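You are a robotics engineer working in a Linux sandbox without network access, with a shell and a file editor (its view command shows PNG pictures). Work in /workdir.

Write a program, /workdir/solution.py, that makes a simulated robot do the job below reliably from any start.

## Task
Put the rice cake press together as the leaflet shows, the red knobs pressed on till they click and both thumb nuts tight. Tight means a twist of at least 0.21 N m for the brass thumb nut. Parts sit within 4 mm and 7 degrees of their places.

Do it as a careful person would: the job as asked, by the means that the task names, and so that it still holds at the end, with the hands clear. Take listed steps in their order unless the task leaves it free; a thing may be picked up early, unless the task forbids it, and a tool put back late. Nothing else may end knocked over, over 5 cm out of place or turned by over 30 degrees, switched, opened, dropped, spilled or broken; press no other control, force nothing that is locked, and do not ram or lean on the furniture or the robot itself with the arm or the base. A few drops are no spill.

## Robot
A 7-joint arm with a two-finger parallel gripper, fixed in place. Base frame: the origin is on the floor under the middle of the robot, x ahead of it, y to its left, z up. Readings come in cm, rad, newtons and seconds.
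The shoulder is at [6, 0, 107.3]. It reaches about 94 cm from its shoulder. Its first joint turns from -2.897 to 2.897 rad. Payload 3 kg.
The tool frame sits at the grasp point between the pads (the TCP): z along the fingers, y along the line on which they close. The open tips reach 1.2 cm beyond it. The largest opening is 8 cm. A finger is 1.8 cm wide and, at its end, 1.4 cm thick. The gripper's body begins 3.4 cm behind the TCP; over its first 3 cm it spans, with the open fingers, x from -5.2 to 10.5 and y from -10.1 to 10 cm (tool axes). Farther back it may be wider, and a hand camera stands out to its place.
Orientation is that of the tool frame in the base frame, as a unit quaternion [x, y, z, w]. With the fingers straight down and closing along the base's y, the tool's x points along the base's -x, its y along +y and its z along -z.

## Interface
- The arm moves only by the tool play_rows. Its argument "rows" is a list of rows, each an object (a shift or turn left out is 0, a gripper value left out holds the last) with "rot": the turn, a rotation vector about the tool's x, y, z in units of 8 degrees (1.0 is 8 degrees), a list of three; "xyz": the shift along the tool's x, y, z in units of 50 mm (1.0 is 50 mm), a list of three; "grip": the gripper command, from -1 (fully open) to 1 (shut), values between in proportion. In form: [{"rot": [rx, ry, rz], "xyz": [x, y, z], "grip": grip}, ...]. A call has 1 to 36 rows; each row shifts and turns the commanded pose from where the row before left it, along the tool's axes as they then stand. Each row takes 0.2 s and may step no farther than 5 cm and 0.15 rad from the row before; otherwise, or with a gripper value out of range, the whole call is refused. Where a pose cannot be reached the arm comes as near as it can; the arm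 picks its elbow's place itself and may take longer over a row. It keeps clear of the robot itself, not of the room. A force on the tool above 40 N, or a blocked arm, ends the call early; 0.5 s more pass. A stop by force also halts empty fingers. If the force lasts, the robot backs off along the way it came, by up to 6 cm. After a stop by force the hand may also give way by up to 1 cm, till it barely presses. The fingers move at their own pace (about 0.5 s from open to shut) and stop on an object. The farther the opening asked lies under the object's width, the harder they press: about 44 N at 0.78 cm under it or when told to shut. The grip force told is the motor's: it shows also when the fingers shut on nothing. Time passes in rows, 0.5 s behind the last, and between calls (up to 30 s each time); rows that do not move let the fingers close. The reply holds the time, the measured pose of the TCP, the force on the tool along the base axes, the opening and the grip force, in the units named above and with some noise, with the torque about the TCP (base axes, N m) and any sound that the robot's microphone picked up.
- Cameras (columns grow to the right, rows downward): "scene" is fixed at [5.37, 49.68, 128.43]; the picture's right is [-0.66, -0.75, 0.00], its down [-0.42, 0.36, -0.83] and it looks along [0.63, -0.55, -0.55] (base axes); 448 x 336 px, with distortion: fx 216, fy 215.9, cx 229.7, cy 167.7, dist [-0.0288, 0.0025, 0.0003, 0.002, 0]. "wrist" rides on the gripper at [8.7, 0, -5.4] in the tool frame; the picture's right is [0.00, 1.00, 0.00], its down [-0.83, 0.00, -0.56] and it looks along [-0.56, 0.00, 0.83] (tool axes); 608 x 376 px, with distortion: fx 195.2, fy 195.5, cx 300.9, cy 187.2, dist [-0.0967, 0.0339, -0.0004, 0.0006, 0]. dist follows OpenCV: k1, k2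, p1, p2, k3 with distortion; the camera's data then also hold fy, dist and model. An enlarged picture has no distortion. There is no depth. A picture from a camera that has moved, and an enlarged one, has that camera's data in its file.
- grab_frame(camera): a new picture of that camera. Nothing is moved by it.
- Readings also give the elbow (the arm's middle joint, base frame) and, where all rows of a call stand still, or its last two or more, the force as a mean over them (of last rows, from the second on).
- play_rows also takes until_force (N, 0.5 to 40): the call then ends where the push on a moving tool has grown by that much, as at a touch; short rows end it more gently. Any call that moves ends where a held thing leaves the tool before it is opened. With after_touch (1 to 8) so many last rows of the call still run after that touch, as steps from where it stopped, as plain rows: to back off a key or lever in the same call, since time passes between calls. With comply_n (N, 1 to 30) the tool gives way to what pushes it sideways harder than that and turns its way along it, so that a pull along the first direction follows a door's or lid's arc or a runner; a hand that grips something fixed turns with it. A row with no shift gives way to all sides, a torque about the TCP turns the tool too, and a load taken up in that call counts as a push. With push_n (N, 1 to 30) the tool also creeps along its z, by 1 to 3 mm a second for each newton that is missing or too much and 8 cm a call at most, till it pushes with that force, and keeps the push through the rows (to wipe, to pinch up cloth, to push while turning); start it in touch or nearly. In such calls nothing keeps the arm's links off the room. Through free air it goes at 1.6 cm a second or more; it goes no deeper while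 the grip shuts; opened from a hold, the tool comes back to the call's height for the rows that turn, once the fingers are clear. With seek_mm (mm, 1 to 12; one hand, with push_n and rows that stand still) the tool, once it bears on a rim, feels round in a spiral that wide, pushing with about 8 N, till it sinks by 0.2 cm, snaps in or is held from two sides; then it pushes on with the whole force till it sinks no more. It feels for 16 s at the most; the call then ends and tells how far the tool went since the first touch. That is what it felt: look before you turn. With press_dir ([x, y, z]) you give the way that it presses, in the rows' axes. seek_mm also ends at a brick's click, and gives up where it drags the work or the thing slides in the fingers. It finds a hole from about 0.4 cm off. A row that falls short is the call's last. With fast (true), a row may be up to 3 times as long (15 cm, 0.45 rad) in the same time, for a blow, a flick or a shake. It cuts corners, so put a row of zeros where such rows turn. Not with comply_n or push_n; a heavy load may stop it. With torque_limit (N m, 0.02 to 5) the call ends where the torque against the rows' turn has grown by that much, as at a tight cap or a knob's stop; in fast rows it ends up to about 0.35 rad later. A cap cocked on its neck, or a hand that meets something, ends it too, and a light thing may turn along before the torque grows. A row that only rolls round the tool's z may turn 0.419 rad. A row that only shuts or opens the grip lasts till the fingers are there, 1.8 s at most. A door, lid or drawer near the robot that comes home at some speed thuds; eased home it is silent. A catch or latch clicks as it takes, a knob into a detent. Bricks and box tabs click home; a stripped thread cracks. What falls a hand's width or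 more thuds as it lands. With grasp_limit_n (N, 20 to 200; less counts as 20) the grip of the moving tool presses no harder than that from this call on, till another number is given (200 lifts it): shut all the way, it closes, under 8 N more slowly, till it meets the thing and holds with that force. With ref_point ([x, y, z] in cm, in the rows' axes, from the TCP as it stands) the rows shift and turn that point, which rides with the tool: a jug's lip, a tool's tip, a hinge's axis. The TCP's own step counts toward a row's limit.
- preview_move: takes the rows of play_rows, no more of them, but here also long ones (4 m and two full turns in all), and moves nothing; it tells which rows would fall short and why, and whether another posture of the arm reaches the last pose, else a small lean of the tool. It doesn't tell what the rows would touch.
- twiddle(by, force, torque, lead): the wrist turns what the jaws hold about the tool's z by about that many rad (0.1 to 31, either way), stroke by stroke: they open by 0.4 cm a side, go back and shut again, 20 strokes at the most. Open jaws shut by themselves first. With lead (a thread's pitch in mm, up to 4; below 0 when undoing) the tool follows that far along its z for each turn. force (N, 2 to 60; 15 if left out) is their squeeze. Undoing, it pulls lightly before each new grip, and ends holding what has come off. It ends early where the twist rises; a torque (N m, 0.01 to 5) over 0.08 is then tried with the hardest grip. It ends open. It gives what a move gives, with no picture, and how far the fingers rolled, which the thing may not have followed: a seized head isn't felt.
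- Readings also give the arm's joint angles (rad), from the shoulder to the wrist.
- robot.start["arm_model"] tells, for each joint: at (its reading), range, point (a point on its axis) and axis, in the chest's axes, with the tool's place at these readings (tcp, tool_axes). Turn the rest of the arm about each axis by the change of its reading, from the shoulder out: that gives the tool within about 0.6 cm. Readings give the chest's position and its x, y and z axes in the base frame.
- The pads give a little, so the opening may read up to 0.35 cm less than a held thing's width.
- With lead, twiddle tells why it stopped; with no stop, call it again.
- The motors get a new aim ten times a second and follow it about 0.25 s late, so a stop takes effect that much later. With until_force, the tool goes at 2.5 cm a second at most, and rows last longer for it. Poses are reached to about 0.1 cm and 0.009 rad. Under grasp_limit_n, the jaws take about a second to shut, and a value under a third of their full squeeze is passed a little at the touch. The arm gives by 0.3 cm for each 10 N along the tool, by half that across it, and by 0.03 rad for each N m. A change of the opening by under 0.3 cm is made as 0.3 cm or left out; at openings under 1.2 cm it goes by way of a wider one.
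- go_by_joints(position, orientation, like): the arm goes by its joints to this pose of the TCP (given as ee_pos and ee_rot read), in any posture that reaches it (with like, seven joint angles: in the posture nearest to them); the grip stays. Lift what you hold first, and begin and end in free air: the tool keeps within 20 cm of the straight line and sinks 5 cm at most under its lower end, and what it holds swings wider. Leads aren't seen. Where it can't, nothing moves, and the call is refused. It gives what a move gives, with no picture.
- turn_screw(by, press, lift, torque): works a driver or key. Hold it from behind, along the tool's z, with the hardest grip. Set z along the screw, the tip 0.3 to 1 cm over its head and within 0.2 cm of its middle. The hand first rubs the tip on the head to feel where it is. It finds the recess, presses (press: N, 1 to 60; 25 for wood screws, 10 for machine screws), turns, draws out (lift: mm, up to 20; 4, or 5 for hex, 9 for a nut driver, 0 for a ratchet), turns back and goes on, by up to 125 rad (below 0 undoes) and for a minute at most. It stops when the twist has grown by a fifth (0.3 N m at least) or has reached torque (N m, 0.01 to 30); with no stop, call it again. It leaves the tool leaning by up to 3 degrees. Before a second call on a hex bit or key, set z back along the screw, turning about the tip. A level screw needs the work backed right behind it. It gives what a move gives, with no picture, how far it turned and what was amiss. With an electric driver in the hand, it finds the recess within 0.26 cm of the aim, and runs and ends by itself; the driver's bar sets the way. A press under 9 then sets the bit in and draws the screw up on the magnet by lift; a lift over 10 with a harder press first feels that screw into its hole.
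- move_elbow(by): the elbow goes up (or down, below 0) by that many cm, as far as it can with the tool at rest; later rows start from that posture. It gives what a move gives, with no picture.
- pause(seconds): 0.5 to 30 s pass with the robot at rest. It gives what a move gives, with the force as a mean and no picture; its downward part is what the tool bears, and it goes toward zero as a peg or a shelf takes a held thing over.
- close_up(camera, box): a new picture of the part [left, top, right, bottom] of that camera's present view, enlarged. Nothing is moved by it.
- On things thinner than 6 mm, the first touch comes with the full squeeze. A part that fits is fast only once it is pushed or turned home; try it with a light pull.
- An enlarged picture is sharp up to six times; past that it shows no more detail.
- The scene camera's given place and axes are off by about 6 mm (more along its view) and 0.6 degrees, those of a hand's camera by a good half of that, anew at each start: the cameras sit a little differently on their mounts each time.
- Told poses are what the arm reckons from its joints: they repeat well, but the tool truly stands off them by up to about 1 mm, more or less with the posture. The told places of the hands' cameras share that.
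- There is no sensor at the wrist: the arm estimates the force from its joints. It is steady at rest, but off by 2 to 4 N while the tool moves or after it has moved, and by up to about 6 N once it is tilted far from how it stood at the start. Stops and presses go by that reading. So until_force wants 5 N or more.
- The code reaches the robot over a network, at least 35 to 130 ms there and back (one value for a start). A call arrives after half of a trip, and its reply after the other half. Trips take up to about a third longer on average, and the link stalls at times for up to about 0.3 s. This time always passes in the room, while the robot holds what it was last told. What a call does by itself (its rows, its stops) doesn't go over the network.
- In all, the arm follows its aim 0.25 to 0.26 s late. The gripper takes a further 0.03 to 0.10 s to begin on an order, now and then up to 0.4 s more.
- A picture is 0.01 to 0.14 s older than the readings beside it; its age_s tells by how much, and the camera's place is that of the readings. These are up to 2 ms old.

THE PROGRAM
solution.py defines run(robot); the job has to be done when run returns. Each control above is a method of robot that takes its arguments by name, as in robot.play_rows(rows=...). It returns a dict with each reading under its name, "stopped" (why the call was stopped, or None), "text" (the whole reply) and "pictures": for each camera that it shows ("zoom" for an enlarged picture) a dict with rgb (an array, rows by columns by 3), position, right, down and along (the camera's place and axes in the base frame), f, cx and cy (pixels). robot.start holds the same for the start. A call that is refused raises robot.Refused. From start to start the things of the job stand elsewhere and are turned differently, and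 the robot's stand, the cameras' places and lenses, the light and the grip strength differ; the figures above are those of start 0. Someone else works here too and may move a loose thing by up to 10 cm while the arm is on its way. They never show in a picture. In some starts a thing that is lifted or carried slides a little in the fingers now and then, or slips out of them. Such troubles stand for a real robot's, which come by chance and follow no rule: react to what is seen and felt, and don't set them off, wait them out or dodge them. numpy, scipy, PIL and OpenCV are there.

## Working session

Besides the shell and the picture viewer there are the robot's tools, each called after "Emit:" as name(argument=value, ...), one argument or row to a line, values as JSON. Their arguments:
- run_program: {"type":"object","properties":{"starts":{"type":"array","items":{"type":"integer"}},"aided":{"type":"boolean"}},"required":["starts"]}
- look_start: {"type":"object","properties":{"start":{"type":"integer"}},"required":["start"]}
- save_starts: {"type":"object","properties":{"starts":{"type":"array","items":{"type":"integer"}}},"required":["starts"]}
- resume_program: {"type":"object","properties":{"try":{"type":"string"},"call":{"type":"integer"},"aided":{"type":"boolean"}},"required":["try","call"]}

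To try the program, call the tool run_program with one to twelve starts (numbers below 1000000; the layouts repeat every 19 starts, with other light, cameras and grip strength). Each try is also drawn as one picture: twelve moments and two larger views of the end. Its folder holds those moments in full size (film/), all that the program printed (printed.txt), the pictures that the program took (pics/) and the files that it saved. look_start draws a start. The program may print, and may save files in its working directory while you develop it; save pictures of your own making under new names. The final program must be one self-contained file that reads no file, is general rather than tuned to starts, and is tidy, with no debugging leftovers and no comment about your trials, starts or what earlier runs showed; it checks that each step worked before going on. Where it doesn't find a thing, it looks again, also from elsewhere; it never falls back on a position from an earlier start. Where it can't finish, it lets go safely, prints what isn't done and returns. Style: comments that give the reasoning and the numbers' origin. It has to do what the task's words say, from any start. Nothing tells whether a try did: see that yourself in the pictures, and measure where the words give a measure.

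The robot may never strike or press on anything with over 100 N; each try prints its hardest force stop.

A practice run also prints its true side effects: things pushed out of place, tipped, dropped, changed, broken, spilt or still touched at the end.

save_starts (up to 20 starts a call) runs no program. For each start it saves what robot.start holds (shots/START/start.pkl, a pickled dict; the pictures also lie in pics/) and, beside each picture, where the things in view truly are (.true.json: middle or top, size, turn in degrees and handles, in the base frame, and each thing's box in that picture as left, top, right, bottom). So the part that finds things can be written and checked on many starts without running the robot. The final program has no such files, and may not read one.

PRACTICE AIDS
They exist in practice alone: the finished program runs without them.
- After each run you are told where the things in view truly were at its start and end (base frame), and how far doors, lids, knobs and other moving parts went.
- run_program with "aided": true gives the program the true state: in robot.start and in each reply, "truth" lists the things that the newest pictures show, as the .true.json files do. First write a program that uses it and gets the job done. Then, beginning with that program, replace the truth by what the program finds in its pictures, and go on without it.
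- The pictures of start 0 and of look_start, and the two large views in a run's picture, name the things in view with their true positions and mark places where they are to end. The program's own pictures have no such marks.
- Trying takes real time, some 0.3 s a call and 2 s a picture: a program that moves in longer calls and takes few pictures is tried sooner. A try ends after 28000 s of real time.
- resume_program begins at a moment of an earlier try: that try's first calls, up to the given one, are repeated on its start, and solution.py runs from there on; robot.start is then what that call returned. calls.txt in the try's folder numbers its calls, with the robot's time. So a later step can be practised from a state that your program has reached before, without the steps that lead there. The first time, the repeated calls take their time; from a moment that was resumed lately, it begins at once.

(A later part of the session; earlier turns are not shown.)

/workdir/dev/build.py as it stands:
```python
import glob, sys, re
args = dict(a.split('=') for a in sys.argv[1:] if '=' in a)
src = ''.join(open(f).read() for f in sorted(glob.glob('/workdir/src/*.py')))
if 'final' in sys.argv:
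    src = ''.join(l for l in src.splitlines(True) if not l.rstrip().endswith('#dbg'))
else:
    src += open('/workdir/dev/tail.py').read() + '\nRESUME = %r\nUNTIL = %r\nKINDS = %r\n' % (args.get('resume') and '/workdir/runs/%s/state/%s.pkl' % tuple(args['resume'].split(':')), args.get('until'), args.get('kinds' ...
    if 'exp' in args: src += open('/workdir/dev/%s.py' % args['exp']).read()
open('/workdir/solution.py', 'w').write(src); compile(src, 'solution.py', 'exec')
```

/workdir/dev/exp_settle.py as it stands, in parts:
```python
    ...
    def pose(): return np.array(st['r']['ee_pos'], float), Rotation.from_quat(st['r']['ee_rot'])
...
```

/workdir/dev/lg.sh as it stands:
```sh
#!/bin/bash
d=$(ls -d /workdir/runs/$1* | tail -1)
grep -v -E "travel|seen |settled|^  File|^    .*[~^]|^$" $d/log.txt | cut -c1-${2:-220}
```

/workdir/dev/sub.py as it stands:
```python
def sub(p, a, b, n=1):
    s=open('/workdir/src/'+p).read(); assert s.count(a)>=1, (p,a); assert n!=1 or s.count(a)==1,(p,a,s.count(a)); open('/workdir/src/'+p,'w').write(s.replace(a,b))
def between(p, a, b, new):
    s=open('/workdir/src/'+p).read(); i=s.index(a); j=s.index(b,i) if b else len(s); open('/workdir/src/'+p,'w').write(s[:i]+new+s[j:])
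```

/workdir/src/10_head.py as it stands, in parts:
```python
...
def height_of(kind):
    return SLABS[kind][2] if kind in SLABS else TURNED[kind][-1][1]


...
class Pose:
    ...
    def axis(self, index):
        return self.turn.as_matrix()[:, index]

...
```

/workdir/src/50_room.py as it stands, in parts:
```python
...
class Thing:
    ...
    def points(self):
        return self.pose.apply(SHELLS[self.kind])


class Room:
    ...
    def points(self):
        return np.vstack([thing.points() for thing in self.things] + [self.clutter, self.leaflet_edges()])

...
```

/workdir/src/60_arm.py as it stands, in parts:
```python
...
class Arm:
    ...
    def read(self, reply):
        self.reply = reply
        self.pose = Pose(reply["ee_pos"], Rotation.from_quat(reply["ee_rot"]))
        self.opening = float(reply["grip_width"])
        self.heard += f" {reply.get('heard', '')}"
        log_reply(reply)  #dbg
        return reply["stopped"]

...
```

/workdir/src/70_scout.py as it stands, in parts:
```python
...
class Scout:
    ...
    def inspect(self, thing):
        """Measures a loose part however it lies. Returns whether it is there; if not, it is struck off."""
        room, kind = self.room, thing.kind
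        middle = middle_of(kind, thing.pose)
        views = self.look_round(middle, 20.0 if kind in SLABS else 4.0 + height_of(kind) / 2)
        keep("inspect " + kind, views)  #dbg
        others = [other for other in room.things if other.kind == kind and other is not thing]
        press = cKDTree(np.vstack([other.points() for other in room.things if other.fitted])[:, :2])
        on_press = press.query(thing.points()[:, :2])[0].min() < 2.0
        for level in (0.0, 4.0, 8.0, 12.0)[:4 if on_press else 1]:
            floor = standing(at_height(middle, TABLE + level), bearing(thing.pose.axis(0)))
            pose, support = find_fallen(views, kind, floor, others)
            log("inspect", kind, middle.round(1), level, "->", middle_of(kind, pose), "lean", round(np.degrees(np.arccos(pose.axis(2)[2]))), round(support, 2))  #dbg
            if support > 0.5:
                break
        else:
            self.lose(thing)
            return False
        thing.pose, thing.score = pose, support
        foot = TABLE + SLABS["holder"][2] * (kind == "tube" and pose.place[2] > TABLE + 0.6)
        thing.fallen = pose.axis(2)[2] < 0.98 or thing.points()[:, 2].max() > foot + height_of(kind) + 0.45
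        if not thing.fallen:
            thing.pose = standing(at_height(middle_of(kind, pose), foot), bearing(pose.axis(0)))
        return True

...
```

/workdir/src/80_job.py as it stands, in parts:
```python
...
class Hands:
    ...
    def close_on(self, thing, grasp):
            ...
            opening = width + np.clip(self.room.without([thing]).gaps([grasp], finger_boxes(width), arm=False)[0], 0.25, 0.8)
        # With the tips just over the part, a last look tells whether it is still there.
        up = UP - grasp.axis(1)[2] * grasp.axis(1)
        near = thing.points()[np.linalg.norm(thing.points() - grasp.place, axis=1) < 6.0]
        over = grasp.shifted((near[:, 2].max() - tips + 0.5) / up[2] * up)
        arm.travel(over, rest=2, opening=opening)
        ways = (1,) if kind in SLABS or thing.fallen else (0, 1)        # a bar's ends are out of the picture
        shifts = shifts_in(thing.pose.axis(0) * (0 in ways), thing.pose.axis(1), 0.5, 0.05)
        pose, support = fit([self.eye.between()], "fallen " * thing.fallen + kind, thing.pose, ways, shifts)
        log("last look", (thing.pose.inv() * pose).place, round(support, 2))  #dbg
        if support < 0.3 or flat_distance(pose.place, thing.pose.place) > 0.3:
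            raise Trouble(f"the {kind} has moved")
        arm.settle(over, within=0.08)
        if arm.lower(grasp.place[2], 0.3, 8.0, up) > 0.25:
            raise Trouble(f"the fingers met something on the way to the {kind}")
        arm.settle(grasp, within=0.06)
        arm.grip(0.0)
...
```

Emit:
run_program(
  starts=[12,13],
)

```text
start 12: the program ran to its end; ended at 134 s after 56 calls; force stops 0; side effects: none; picture: runs/035_start12/film.png
truly, at the start (base frame, cm): press base middle [67.2, 8.3, 81.1], turned -101.0 degrees; green mould plate middle [54.0, 9.0, 73.5], turned -90.0 degrees; yellow press bar middle [45.4, 8.0, 73.6], turned -91.0 degrees; wooden top bar middle [38.8, 5.6, 73.6], turned -88.0 degrees; steel mould ring middle [39.7, 30.7, 74.2], turned 162.0 degrees; white tamper middle [64.0, -14.4, 76.7], turned 53.0 degrees; steel mould ring middle [48.4, 30.7, 74.2], turned -91.0 degrees; white tamper middle [52.6, -30.1, 76.7], turned 113.0 degrees; steel mould ring middle [40.6, 47.9, 74.2], turned 87.0 degrees; white tamper middle [46.5, -13.7, 76.7], turned 123.0 degrees; steel mould ring middle [49.7, 44.3, 74.2], turned -11.0 degrees; white tamper middle [63.3, -27.3, 76.7], turned 173.0 degrees; guide tube middle [61.7, 38.8, 79.4], turned -99.0 degrees; guide tube middle [60.8, 32.9, 79.4], turned -99.0 degrees; red knob middle [72.1, -18.2, 73.9], turned 146.0 degrees; red knob middle [52.8, -22.8, 73.9], turned -126.0 degrees
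truly, at the end (base frame, cm): press base middle [67.2, 8.3, 81.1], turned -101.0 degrees; green mould plate middle [54.6, 6.9, 73.5], turned -93.0 degrees; yellow press bar middle [45.4, 8.0, 73.6], turned -91.0 degrees; wooden top bar middle [38.8, 5.6, 73.6], turned -88.0 degrees; steel mould ring middle [39.7, 30.7, 74.2], turned 162.0 degrees; white tamper middle [64.0, -14.4, 76.7], turned 53.0 degrees; steel mould ring middle [48.4, 30.7, 74.2], turned -91.0 degrees; white tamper middle [52.6, -30.1, 76.7], turned 113.0 degrees; steel mould ring middle [40.6, 47.9, 74.2], turned 87.0 degrees; white tamper middle [46.5, -13.7, 76.7], turned 123.0 degrees; white tamper middle [63.3, -27.3, 76.7], turned 173.0 degrees; guide tube middle [61.7, 38.8, 79.4], turned -99.0 degrees; red knob middle [72.1, -18.2, 73.9], turned 146.0 degrees; red knob middle [52.8, -22.8, 73.9], turned -126.0 degrees; red knob middle [43.2, -23.9, 73.9], turned -87.0 degrees; red knob middle [74.8, -29.2, 73.9], turned 135.0 degrees
the plate slipped out; trying again
FAILED TypeError("can't multiply sequence by non-int of type 'numpy.bool'")

start 13: the program ran to its end; ended at 119 s after 57 calls; force stops 0; side effects: none; picture: runs/035_start13/film.png
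truly, at the start (base frame, cm): press base middle [45.3, 38.5, 81.1], turned -42.0 degrees; green mould plate middle [38.7, 29.7, 73.5], turned -48.0 degrees; yellow press bar middle [33.4, 24.9, 73.6], turned -45.0 degrees; wooden top bar middle [28.8, 20.9, 73.6], turned -49.0 degrees; steel mould ring middle [12.3, 37.7, 74.2], turned -161.0 degrees; white tamper middle [52.3, 12.7, 76.7], turned 137.0 degrees; steel mould ring middle [3.1, 46.6, 74.2], turned -162.0 degrees; white tamper middle [64.9, 18.2, 76.7], turned 81.0 degrees; steel mould ring middle [10.1, 54.5, 74.2], turned 140.0 degrees; white tamper middle [59.0, 3.9, 76.7], turned -40.0 degrees; steel mould ring middle [18.4, 49.2, 74.2], turned -15.0 degrees; white tamper middle [70.6, 9.2, 76.7], turned 52.0 degrees; guide tube middle [22.3, 58.6, 79.4], turned -13.0 degrees; guide tube middle [28.1, 57.2, 79.4], turned -13.0 degrees; red knob middle [54.3, 6.8, 73.9], turned -149.0 degrees; red knob middle [56.1, 19.0, 73.9], turned 107.0 degrees
truly, at the end (base frame, cm): 
the knob slipped out; trying again
FAILED TypeError("can't multiply sequence by non-int of type 'numpy.bool'")
```

```bash
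cd /workdir; python3 - <<'E'
exec(open('/workdir/dev/sub.py').read())
sub('80_job.py','''"fallen " * thing.fallen + kind''','''"fallen " + kind if thing.fallen else kind''')
sub('70_scout.py','''thing.fallen = pose.axis(2)[2] < 0.98 or thing.points()[:, 2].max() > foot + height_of(kind) + 0.45''','''thing.fallen = bool(pose.axis(2)[2] < 0.98 or thing.points()[:, 2].max() > foot + height_of(kind) + 0.45)''')
E
dev/lg.sh 035_start12 | tail -16; dev/lg.sh 035_start13 | tail -16; python3 dev/build.py exp=e3
```

```text
  44    80 suspects plate [(array([55.,  7.]), 87, 0.61), (array([55., 14.]), 87, 0.31), (array([54., -6.]), 87, 0.23)]
  52   107 inspect plate [54.6  6.9 73.5] 0.0 -> [54.62  6.9  73.54] lean 0 0.93
  54   128 slab plate [1.0]
  54   128 located plate [54.62  6.91 73.  ] -93.15 1.0
  54   128 grasp plate 79 0 42.1
  56   133 Traceback (most recent call last):
    job.step(k, x)
    thing = self.insist(lambda: self.fit_part(kind, x))
    return action()
    thing = self.insist(lambda: self.fit_part(kind, x))
    self.fetch(kind, x)
    return self.hands.take(thing, lambda: grasp_for_seat(room, thing, seat, twist(self.arm.pose)))
    self.close_on(thing, grasp)
    pose, support = fit([self.eye.between()], "fallen " * thing.fallen + kind, thing.pose, ways, shifts)
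TypeError: can't multiply sequence by non-int of type 'numpy.bool'
  56   133 real 145 cpu 50
  53   105 inspect knob [60.4 34.2 74. ] 0.0 -> [60.26 34.21 74.22] lean 1 0.76
  53   105 EARLY knob [60.26 34.21 73.  ]
  55   114 located knob [60.36 34.26 73.  ] 0.0 0.86
  55   114 grasp knob -8 -8 59.4
  57   119 Traceback (most recent call last):
    job.step(k, x)
    thing = self.insist(lambda: self.fit_part(kind, x))
    return action()
    thing = self.insist(lambda: self.fit_part(kind, x))
    self.fetch_early()
    self.move_aside(thing)
    self.hands.take(thing, lambda: any_grasp(self.room, thing, twist(self.arm.pose)))
    self.close_on(thing, grasp)
    pose, support = fit([self.eye.between()], "fallen " * thing.fallen + kind, thing.pose, ways, shifts)
TypeError: can't multiply sequence by non-int of type 'numpy.bool'
  57   119 real 130 cpu 34
```

Emit:
run_program(
  starts=[12,13],
)

```text
start 12: the program ran to its end; ended at 3173 s after 1504 calls; force stops 0; side effects: none; picture: runs/036_start12/film.png
truly, at the start (base frame, cm): press base middle [67.2, 8.3, 81.1], turned -101.0 degrees; green mould plate middle [54.0, 9.0, 73.5], turned -90.0 degrees; yellow press bar middle [45.4, 8.0, 73.6], turned -91.0 degrees; wooden top bar middle [38.8, 5.6, 73.6], turned -88.0 degrees; steel mould ring middle [39.7, 30.7, 74.2], turned 162.0 degrees; white tamper middle [64.0, -14.4, 76.7], turned 53.0 degrees; steel mould ring middle [48.4, 30.7, 74.2], turned -91.0 degrees; white tamper middle [52.6, -30.1, 76.7], turned 113.0 degrees; steel mould ring middle [40.6, 47.9, 74.2], turned 87.0 degrees; white tamper middle [46.5, -13.7, 76.7], turned 123.0 degrees; steel mould ring middle [49.7, 44.3, 74.2], turned -11.0 degrees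; white tamper middle [63.3, -27.3, 76.7], turned 173.0 degrees; guide tube middle [61.7, 38.8, 79.4], turned -99.0 degrees; guide tube middle [60.8, 32.9, 79.4], turned -99.0 degrees; red knob middle [72.1, -18.2, 73.9], turned 146.0 degrees; red knob middle [52.8, -22.8, 73.9], turned -126.0 degrees
truly, at the end (base frame, cm): press base middle [67.2, 8.3, 81.1], turned -101.0 degrees; green mould plate middle [67.2, 8.3, 74.8], turned -101.0 degrees; yellow press bar middle [67.2, 8.3, 79.9], turned -101.0 degrees; wooden top bar middle [67.2, 8.2, 86.4], turned -101.0 degrees; steel mould ring middle [67.9, 11.7, 75.5], turned -51.0 degrees; white tamper middle [67.8, 11.7, 78.0], turned 36.0 degrees; steel mould ring middle [69.3, 18.3, 75.5], turned -108.0 degrees; steel mould ring middle [66.6, 4.9, 75.5], turned 35.0 degrees; white tamper middle [65.2, -1.6, 78.0], turned 138.0 degrees; steel mould ring middle [65.3, -1.7, 75.5], turned -124.0 degrees; white tamper middle [66.6, 4.9, 78.0], turned 169.0 degrees; guide tube middle [64.2, -6.6, 80.5], turned -142.0 degrees; guide tube middle [70.2, 23.2, 80.5], turned -107.0 degrees; red knob middle [66.6, 4.9, 81.5], turned 160.0 degrees; red knob middle [67.8, 11.7, 81.5], turned -89.0 degrees; red knob middle [69.2, 18.3, 81.5], turned 179.0 degrees
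the plate slipped out; trying again
the ring slipped out; trying again
the tamper slipped out; trying again
the tube slipped out; trying again
the tube is not where it was; trying again
the press bar slipped out; trying again
the knob slipped out; trying again
the top bar slipped out; trying again
the nut slipped out; trying again
a post of the press is not where it was; trying again
a post of the press is not where it was; trying again

start 13: the program ran to its end; ended at 2880 s after 1309 calls; force stops 0; side effects: none; picture: runs/036_start13/film.png
truly, at the start (base frame, cm): press base middle [45.3, 38.5, 81.1], turned -42.0 degrees; green mould plate middle [38.7, 29.7, 73.5], turned -48.0 degrees; yellow press bar middle [33.4, 24.9, 73.6], turned -45.0 degrees; wooden top bar middle [28.8, 20.9, 73.6], turned -49.0 degrees; steel mould ring middle [12.3, 37.7, 74.2], turned -161.0 degrees; white tamper middle [52.3, 12.7, 76.7], turned 137.0 degrees; steel mould ring middle [3.1, 46.6, 74.2], turned -162.0 degrees; white tamper middle [64.9, 18.2, 76.7], turned 81.0 degrees; steel mould ring middle [10.1, 54.5, 74.2], turned 140.0 degrees; white tamper middle [59.0, 3.9, 76.7], turned -40.0 degrees; steel mould ring middle [18.4, 49.2, 74.2], turned -15.0 degrees; white tamper middle [70.6, 9.2, 76.7], turned 52.0 degrees; guide tube middle [22.3, 58.6, 79.4], turned -13.0 degrees; guide tube middle [28.1, 57.2, 79.4], turned -13.0 degrees; red knob middle [54.3, 6.8, 73.9], turned -149.0 degrees; red knob middle [56.1, 19.0, 73.9], turned 107.0 degrees
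truly, at the end (base frame, cm): 
the knob slipped out; trying again
the nut slipped out; trying again
the plate slipped out; trying again
the ring slipped out; trying again
the tamper slipped out; trying again
the tube slipped out; trying again
the press bar slipped out; trying again
the hand cannot get at any knob; trying again
the hand cannot get at any knob; trying again
the hand cannot get at any knob; trying again
the hand cannot get at any knob; trying again
the hand cannot get at any knob; trying again
the hand cannot get at any knob; trying again
the hand cannot get at any knob; trying again
the hand cannot get at any knob; trying again
FAILED Trouble(Trouble('the hand cannot get at any knob'))
```

```bash
cd /workdir; dev/lg.sh 036_start12 150 | grep -E "SABO|TROUBLE|suspects|inspect|CLEAR|aside|DRAG|=====|UNW|SHORT|HELD|STIR|SOUGHT|REGRIP|EARLY|real|DONE" | sed 's/array//g' | head -150
```

```text
  22    37 ===== plate0
  32    63 SABOTAGE plate [55.51  5.24 89.16]
  33    64 TROUBLE the plate slipped out [55.59  5.34 89.1 ] 0.0
  44    79 suspects plate [(([55.,  7.]), 87, 0.63), (([55., 14.]), 87, 0.31), (([54., -6.]), 87, 0.23)]
  52   104 inspect plate [54.9  7.1 73.5] 0.0 -> [54.87  6.95 73.54] lean 0 0.93
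  82   165 ===== ring0
  92   182 SABOTAGE ring [55.12 27.65 87.04]
  93   184 TROUBLE the ring slipped out [55.12 27.64 87.03] 0.0
 112   221 inspect ring [58.6 25.  74.2] 0.0 -> [58.68 25.01 74.21] lean 0 0.58
 138   265 ===== ring1
 160   295 ===== ring2
 185   333 ===== ring3
 216   377 ===== tamper0
 227   395 SABOTAGE tamper [ 46.5  -13.69  94.2 ]
 228   396 TROUBLE the tamper slipped out [ 46.52 -13.7   94.19] 0.0
 240   419 suspects tamper [(([ 57., -13.]), 0, 0.97), (([84., 35.]), 0, 0.61)]
 248   440 inspect tamper [ 57.1 -12.9  76.7] 0.0 -> [ 57.96 -12.77  74.43] lean 107 0.93
 248   440 CLEAR tamper tamper [ 54.43 -13.06  75.51]
 256   459 inspect tamper [ 58.  -12.8  74.4] 0.0 -> [ 57.95 -12.77  74.42] lean 107 0.86
 264   487 aside tamper [ 53.35 -11.9   73.  ] 0.57 tilt 13 13 lean 107 q [-0.02  0.58 -0.08  2.29  1.02  0.11 -1.19]
 274   501 inspect tamper [ 53.4 -11.9  76.7] 0.0 -> [ 57.04 -12.13  74.4 ] lean 107 0.95
 274   501 CLEAR tamper tamper [ 53.63 -13.1   75.45]
 282   522 inspect tamper [ 57.  -12.1  74.4] 0.0 -> [ 57.03 -12.15  74.41] lean 106 0.84
 291   550 aside tamper [ 53.35 -11.9   73.  ] 0.54 tilt -2 -2 lean 107 q [ 0.36  0.66 -0.48  2.21  0.69  0.45 -0.99]
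 295   556 UNWIND [ 0.65 -0.2  -0.92  2.69 -0.57  0.65 -1.11]
 297   561 UNWOUND [-0.21 -0.17 -0.06  2.14 -0.01  1.18 -1.58] [ 54.17 -13.42 112.01] 91.27815125600733
 303   568 inspect tamper [ 53.4 -11.9  76.7] 0.0 -> [ 56.69 -10.87  74.4 ] lean 106 0.93
 303   568 CLEAR tamper tamper [ 53.3  -11.94  75.44]
 311   587 inspect tamper [ 56.7 -10.9  74.4] 0.0 -> [ 56.69 -10.87  74.39] lean 107 0.84
 319   615 aside tamper [ 53.35 -11.9   73.  ] 0.53 tilt -2 -2 lean 107 q [ 0.01  0.58 -0.18  2.25  0.24  0.35 -0.68]
 329   628 inspect tamper [ 53.4 -11.9  76.7] 0.0 -> [ 56.76 -10.84  74.4 ] lean 107 0.94
 329   628 CLEAR tamper tamper [ 53.39 -11.92  75.45]
 337   647 inspect tamper [ 56.8 -10.8  74.4] 0.0 -> [ 56.76 -10.84  74.37] lean 107 0.85
 347   675 aside tamper [ 53.35 -11.9   73.  ] 0.49 tilt -2 -2 lean 107 q [ 0.19  0.61 -0.33  2.23  0.47  0.4  -0.85]
 357   689 inspect tamper [ 53.4 -11.9  76.7] 0.0 -> [ 56.71 -10.87  74.39] lean 107 0.93
 357   689 CLEAR tamper tamper [ 53.33 -11.97  75.44]
 365   707 inspect tamper [ 56.7 -10.9  74.4] 0.0 -> [ 56.71 -10.87  74.39] lean 107 0.84
 376   737 aside tamper [ 53.35 -11.9   73.  ] 0.52 tilt -2 -2 lean 107 q [ 0.4   0.68 -0.52  2.21  0.74  0.46 -1.03]
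 380   744 UNWIND [ 0.71 -0.21 -0.99  2.69 -0.6   0.66 -1.09]
 382   748 UNWOUND [-0.21 -0.17 -0.06  2.14 -0.01  1.18 -1.59] [ 54.15 -13.65 111.98] 91.3575829092054
 388   755 inspect tamper [ 53.4 -11.9  76.7] 0.0 -> [ 56.78 -10.9   74.43] lean 106 0.94
 388   755 CLEAR tamper tamper [ 53.4  -11.97  75.48]
 396   774 inspect tamper [ 56.8 -10.9  74.4] 0.0 -> [ 56.75 -10.91  74.42] lean 107 0.82
 404   799 aside tamper [ 53.35 -11.9   73.  ] 0.54 tilt -2 -2 lean 107 q [ 0.02  0.58 -0.19  2.24  0.25  0.36 -0.69]
 414   813 inspect tamper [ 53.4 -11.9  76.7] 0.0 -> [ 56.77 -10.86  74.39] lean 107 0.85
 439   862 ===== tamper1
 439   862 CLEAR tamper tamper [ 53.4  -11.96  75.44]
 448   880 inspect tamper [ 56.8 -10.9  74.4] 0.0 -> [ 56.76 -10.87  74.39] lean 107 0.85
 458   908 aside tamper [ 53.35 -11.9   73.  ] 0.56 tilt -2 -2 lean 107 q [ 0.24  0.62 -0.38  2.23  0.54  0.41 -0.9 ]
 468   922 inspect tamper [ 53.4 -11.9  76.7] 0.0 -> [ 56.73 -10.82  74.4 ] lean 107 0.9
 468   922 CLEAR tamper tamper [ 53.35 -11.9   75.46]
 470   932 UNWIND [ 0.7   0.03 -0.91  2.62 -0.3   0.52 -1.31]
 472   936 UNWOUND [-0.2  -0.17 -0.04  2.14 -0.01  1.18 -1.59] [ 54.61 -11.8  112.01] 91.667813454912
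 478   945 inspect tamper [ 56.7 -10.8  74.4] 0.0 -> [ 56.73 -10.85  74.39] lean 107 0.88
 486   971 aside tamper [ 53.35 -11.9   73.  ] 0.52 tilt -2 -2 lean 107 q [-0.1   0.57 -0.09  2.25  0.08  0.35 -0.57]
 496   985 inspect tamper [ 53.4 -11.9  76.7] 0.0 -> [ 56.74 -10.91  74.4 ] lean 106 0.94
 496   985 CLEAR tamper tamper [ 53.36 -11.98  75.45]
 504  1003 inspect tamper [ 56.7 -10.9  74.4] 0.0 -> [ 56.74 -10.92  74.39] lean 107 0.89
 513  1031 aside tamper [ 53.35 -11.9   73.  ] 0.54 tilt -2 -2 lean 107 q [ 0.05  0.59 -0.21  2.25  0.31  0.36 -0.73]
 523  1044 inspect tamper [ 53.4 -11.9  76.7] 0.0 -> [ 56.66 -10.81  74.4 ] lean 107 0.93
 523  1044 CLEAR tamper tamper [ 53.27 -11.87  75.46]
 531  1063 inspect tamper [ 56.7 -10.8  74.4] 0.0 -> [ 56.66 -10.78  74.41] lean 107 0.86
 539  1089 aside tamper [ 53.35 -11.9   73.  ] 0.54 tilt -2 -2 lean 107 q [ 0.24  0.62 -0.38  2.23  0.53  0.41 -0.89]
 549  1102 inspect tamper [ 53.4 -11.9  76.7] 0.0 -> [ 56.75 -10.9   74.4 ] lean 107 0.94
 549  1102 CLEAR tamper tamper [ 53.36 -11.96  75.46]
 557  1121 inspect tamper [ 56.7 -10.9  74.4] 0.0 -> [ 56.73 -10.9   74.36] lean 107 0.81
 557  1121 UNWIND [ 1.2   0.38 -0.94  2.41 -0.23  0.77 -0.92]
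 559  1134 UNWOUND [ 0.11 -0.18 -0.    2.14 -0.    1.18 -1.25] [ 55.67   5.15 111.97] 71.78452917517978
 569  1154 aside tamper [ 53.35 -11.9   73.  ] 0.41 tilt -2 -2 lean 107 q [-0.09  0.58 -0.1   2.25  0.11  0.35 -0.59]
 579  1167 inspect tamper [ 53.4 -11.9  76.7] 0.0 -> [ 56.75 -10.79  74.39] lean 106 0.89
 579  1167 CLEAR tamper tamper [ 53.38 -11.91  75.44]
 587  1185 inspect tamper [ 56.7 -10.8  74.4] 0.0 -> [ 56.74 -10.82  74.41] lean 107 0.91
 596  1212 aside tamper [ 53.35 -11.9   73.  ] 0.53 tilt -2 -2 lean 107 q [ 0.07  0.59 -0.23  2.25  0.33  0.36 -0.74]
 606  1226 inspect tamper [ 53.4 -11.9  76.7] 0.0 -> [ 56.76 -10.78  74.38] lean 107 0.92
 629  1270 ===== tamper2
 629  1270 CLEAR tamper tamper [ 53.37 -11.82  75.43]
 637  1283 inspect tamper [ 56.8 -10.8  74.4] 0.0 -> [ 56.75 -10.79  74.4 ] lean 107 0.85
 646  1310 aside tamper [ 56.35 -14.9   73.  ] 0.55 tilt -2 -2 lean 107 q [ 0.22  0.69 -0.42  2.1   0.56  0.49 -0.94]
 656  1324 inspect tamper [ 56.4 -14.9  76.7] 0.0 -> [ 59.69 -13.84  74.41] lean 106 0.91
 656  1324 CLEAR tamper tamper [ 56.31 -14.92  75.46]
 664  1344 inspect tamper [ 59.7 -13.8  74.4] 0.0 -> [ 59.71 -13.84  74.41] lean 107 0.91
 672  1371 aside tamper [ 56.35 -14.9   73.  ] 0.58 tilt -2 -2 lean 107 q [ 0.36  0.75 -0.55  2.08  0.73  0.55 -1.04]
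 676  1378 UNWIND [ 0.74 -0.05 -1.03  2.59 -0.39  0.61 -1.25]
 678  1382 UNWOUND [-0.29 -0.18 -0.02  2.14 -0.01  1.18 -1.59] [ 53.59 -15.36 111.97] 91.07075709551506
 684  1390 inspect tamper [ 56.4 -14.9  76.7] 0.0 -> [ 59.72 -13.74  74.45] lean 107 0.94
 684  1390 CLEAR tamper tamper [ 56.32 -14.72  75.52]
 692  1411 inspect tamper [ 59.7 -13.7  74.4] 0.0 -> [ 59.72 -13.76  74.43] lean 107 0.9
 702  1440 aside tamper [ 56.35 -14.9   73.  ] 0.57 tilt -2 -2 lean 107 q [-0.08  0.64 -0.15  2.12  0.19  0.43 -0.69]
 712  1455 inspect tamper [ 56.4 -14.9  76.7] 0.0 -> [ 59.95 -14.33  74.39] lean 107 0.94
 712  1455 CLEAR tamper tamper [ 56.82 -16.    75.45]
 720  1474 inspect tamper [ 60.  -14.3  74.4] 0.0 -> [ 59.93 -14.35  74.39] lean 107 0.87
 730  1503 aside tamper [ 56.35 -14.9   73.  ] 0.53 tilt -2 -2 lean 107 q [ 0.07  0.65 -0.27  2.13  0.35  0.43 -1.  ]
 740  1517 inspect tamper [ 56.4 -14.9  76.7] 0.0 -> [ 59.49 -13.18  74.39] lean 107 0.92
 740  1517 CLEAR tamper tamper [ 56.41 -14.94  75.45]
 748  1537 inspect tamper [ 59.5 -13.2  74.4] 0.0 -> [ 59.5  -13.19  74.37] lean 107 0.87
 757  1564 aside tamper [ 56.35 -14.9   73.  ] 0.49 tilt -2 -2 lean 107 q [ 0.24  0.7  -0.43  2.1   0.56  0.48 -1.04]
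 767  1578 inspect tamper [ 56.4 -14.9  76.7] 0.0 -> [ 59.56 -13.49  74.41] lean 107 0.93
 767  1578 CLEAR tamper tamper [ 56.32 -14.92  75.46]
 775  1598 inspect tamper [ 59.6 -13.5  74.4] 0.0 -> [ 59.54 -13.5   74.38] lean 107 0.89
 783  1628 aside tamper [ 56.35 -14.9   73.  ] 0.49 tilt -2 -2 lean 107 q [ 0.39  0.76 -0.58  2.08  0.76  0.56 -1.16]
 787  1634 UNWIND [ 0.87 -0.07 -1.17  2.59 -0.41  0.62 -1.23]
 789  1639 UNWOUND [-0.3  -0.17 -0.02  2.14 -0.01  1.18 -1.59] [ 53.59 -15.53 112.02] 91.40534807318448
 795  1647 inspect tamper [ 56.4 -14.9  76.7] 0.0 -> [ 59.66 -13.47  74.39] lean 107 0.93
 817  1691 ===== tamper3
 817  1691 CLEAR tamper tamper [ 56.44 -14.94  75.45]
 825  1703 inspect tamper [ 59.7 -13.5  74.4] 0.0 -> [ 59.66 -13.48  74.41] lean 107 0.92
 833  1732 aside tamper [ 62.35 -29.9   73.  ] 0.56 tilt -2 -2 lean 107 q [-0.22  0.88 -0.25  1.66  0.27  0.68 -0.82]
 843  1745 inspect tamper [ 62.4 -29.9  76.7] 0.0 -> [ 65.84 -29.13  74.4 ] lean 107 0.86
 843  1745 CLEAR tamper tamper [ 62.38 -29.88  75.46]
 851  1763 inspect tamper [ 65.8 -29.1  74.4] 0.0 -> [ 65.81 -29.15  74.39] lean 107 0.87
 861  1796 aside tamper [ 62.35 -29.9   73.  ] 0.53 tilt 40 40 lean 30 q [-0.76  0.87  0.18  1.58  0.56  1.08 -2.35]
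 871  1810 inspect tamper [ 62.4 -29.9  76.7] 0.0 -> [ 63.22 -26.54  76.78] lean 0 0.89
 895  1860 ===== tube0
 906  1878 SABOTAGE tube [ 65.09  29.85 100.87]
 907  1880 TROUBLE the tube slipped out [ 65.09  29.86 100.87] 0.0
 926  1913 inspect tube [64.8 29.9 79.4] 0.0 -> [65.7  30.83 78.64] lean 14 0.36
 926  1913 suspects tube [(([83., 35.]), 0, 0.51), (([69., 30.]), 0, 0.17)]
 934  1930 inspect tube [83.4 35.3 78.2] 0.0 -> [85.81 35.86 81.88] lean 30 0.47
 942  1947 inspect tube [69.4 29.8 78.2] 0.0 -> [67.62 28.85 78.88] lean 29 0.31
 950  1964 inspect tube [64.8 29.9 78.2] 0.0 -> [65.85 31.31 78.54] lean 17 0.35
 952  1975 TROUBLE the tube is not where it was [ 61.7   38.9  102.71] 7.99
 972  2006 inspect tube [61.7 38.8 79.4] 0.0 -> [61.58 38.   79.77] lean 12 0.34
 980  2023 inspect tube [65.4 29.6 79.4] 0.0 -> [64.84 27.6  78.8 ] lean 27 0.3
 980  2023 suspects tube [(([84., 35.]), 0, 0.82), (([65., 32.]), 0, 0.18), (([63., 39.]), 0, 0.24), (([66., 36.]), 0, 0.18)]
 988  2038 inspect tube [83.9 35.3 78.2] 0.0 -> [83.33 34.68 79.91] lean 30 0.47
 996  2057 inspect tube [65.4 32.1 78.2] 0.0 -> [65.41 29.86 78.15] lean 0 0.8
1004  2075 inspect tube [62.6 38.9 78.2] 0.0 -> [61.7  38.85 79.4 ] lean 0 0.68
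1032  2126 ===== tube1
1054  2170 SOUGHT tube [0.03 0.04 3.64] [-0.1   0.22  0.14] 8.06
1059  2176 ===== pressbar0
1061  2180 UNWIND [ 1.25  0.3  -1.14  2.21  0.34  1.19 -0.08]
1063  2186 UNWOUND [ 0.15 -0.17  0.01  2.14  0.    1.18  0.19] [ 55.32   8.19 112.02] -11.091313574811139
1071  2200 SABOTAGE press bar [52.51  5.89 85.86]
1072  2201 TROUBLE the press bar slipped out [52.49  5.89 85.84] 0.0
1083  2216 suspects press bar [(([50.,  7.]), 84, 0.86), (([49.,  1.]), 84, 0.55), (([51., 19.]), 84, 0.31)]
1091  2233 inspect press bar [49.9  6.9 73.6] 0.0 -> [49.85  6.85 73.66] lean 0 0.92
1128  2297 ===== knob0
1138  2313 SABOTAGE knob [ 43.22 -24.04  92.59]
1139  2314 TROUBLE the knob slipped out [ 43.22 -24.04  92.58] 0.0
1158  2347 inspect knob [ 43.2 -24.2  74. ] 0.0 -> [ 43.28 -24.19  74.01] lean 0 0.72
1184  2390 ===== knob1
1210  2431 ===== knob2
1236  2470 ===== knob3
1266  2515 ===== topbar0
1276  2532 SABOTAGE top bar [55.58  3.61 91.24]
1277  2533 TROUBLE the top bar slipped out [55.57  3.62 91.24] 0.0
1288  2547 suspects top bar [(([52.,  3.]), 84, 0.33), (([53.,  7.]), 84, 0.29)]
1296  2563 inspect top bar [52.3  3.  73.6] 0.0 -> [52.1   4.42 73.66] lean 0 0.95
1324  2615 STIR 0.12
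1332  2630 ===== nut0
```

```bash
cd /workdir; ls; wc -l src/*.py; ls runs 2>/dev/null | tail; cat dev/lg.sh
```

```text
dev
pics
runs
shots
solution.py
src
src_bak1
src_bak2
src_bak3
src_bak4
src_bak5
start0
states
v
   171 src/10_head.py
   195 src/20_view.py
   211 src/40_fit.py
   134 src/45_find.py
   159 src/47_fallen.py
   191 src/50_room.py
   178 src/55_grasps.py
   243 src/60_arm.py
   298 src/70_scout.py
   485 src/80_job.py
  2265 total
034_start2
034_start3
034_start4
034_start5
034_start6
034_start8
035_start12
035_start13
036_start12
036_start13
#!/bin/bash
d=$(ls -d /workdir/runs/$1* | tail -1)
grep -v -E "travel|seen |settled|^  File|^    .*[~^]|^$" $d/log.txt | cut -c1-${2:-220}
```

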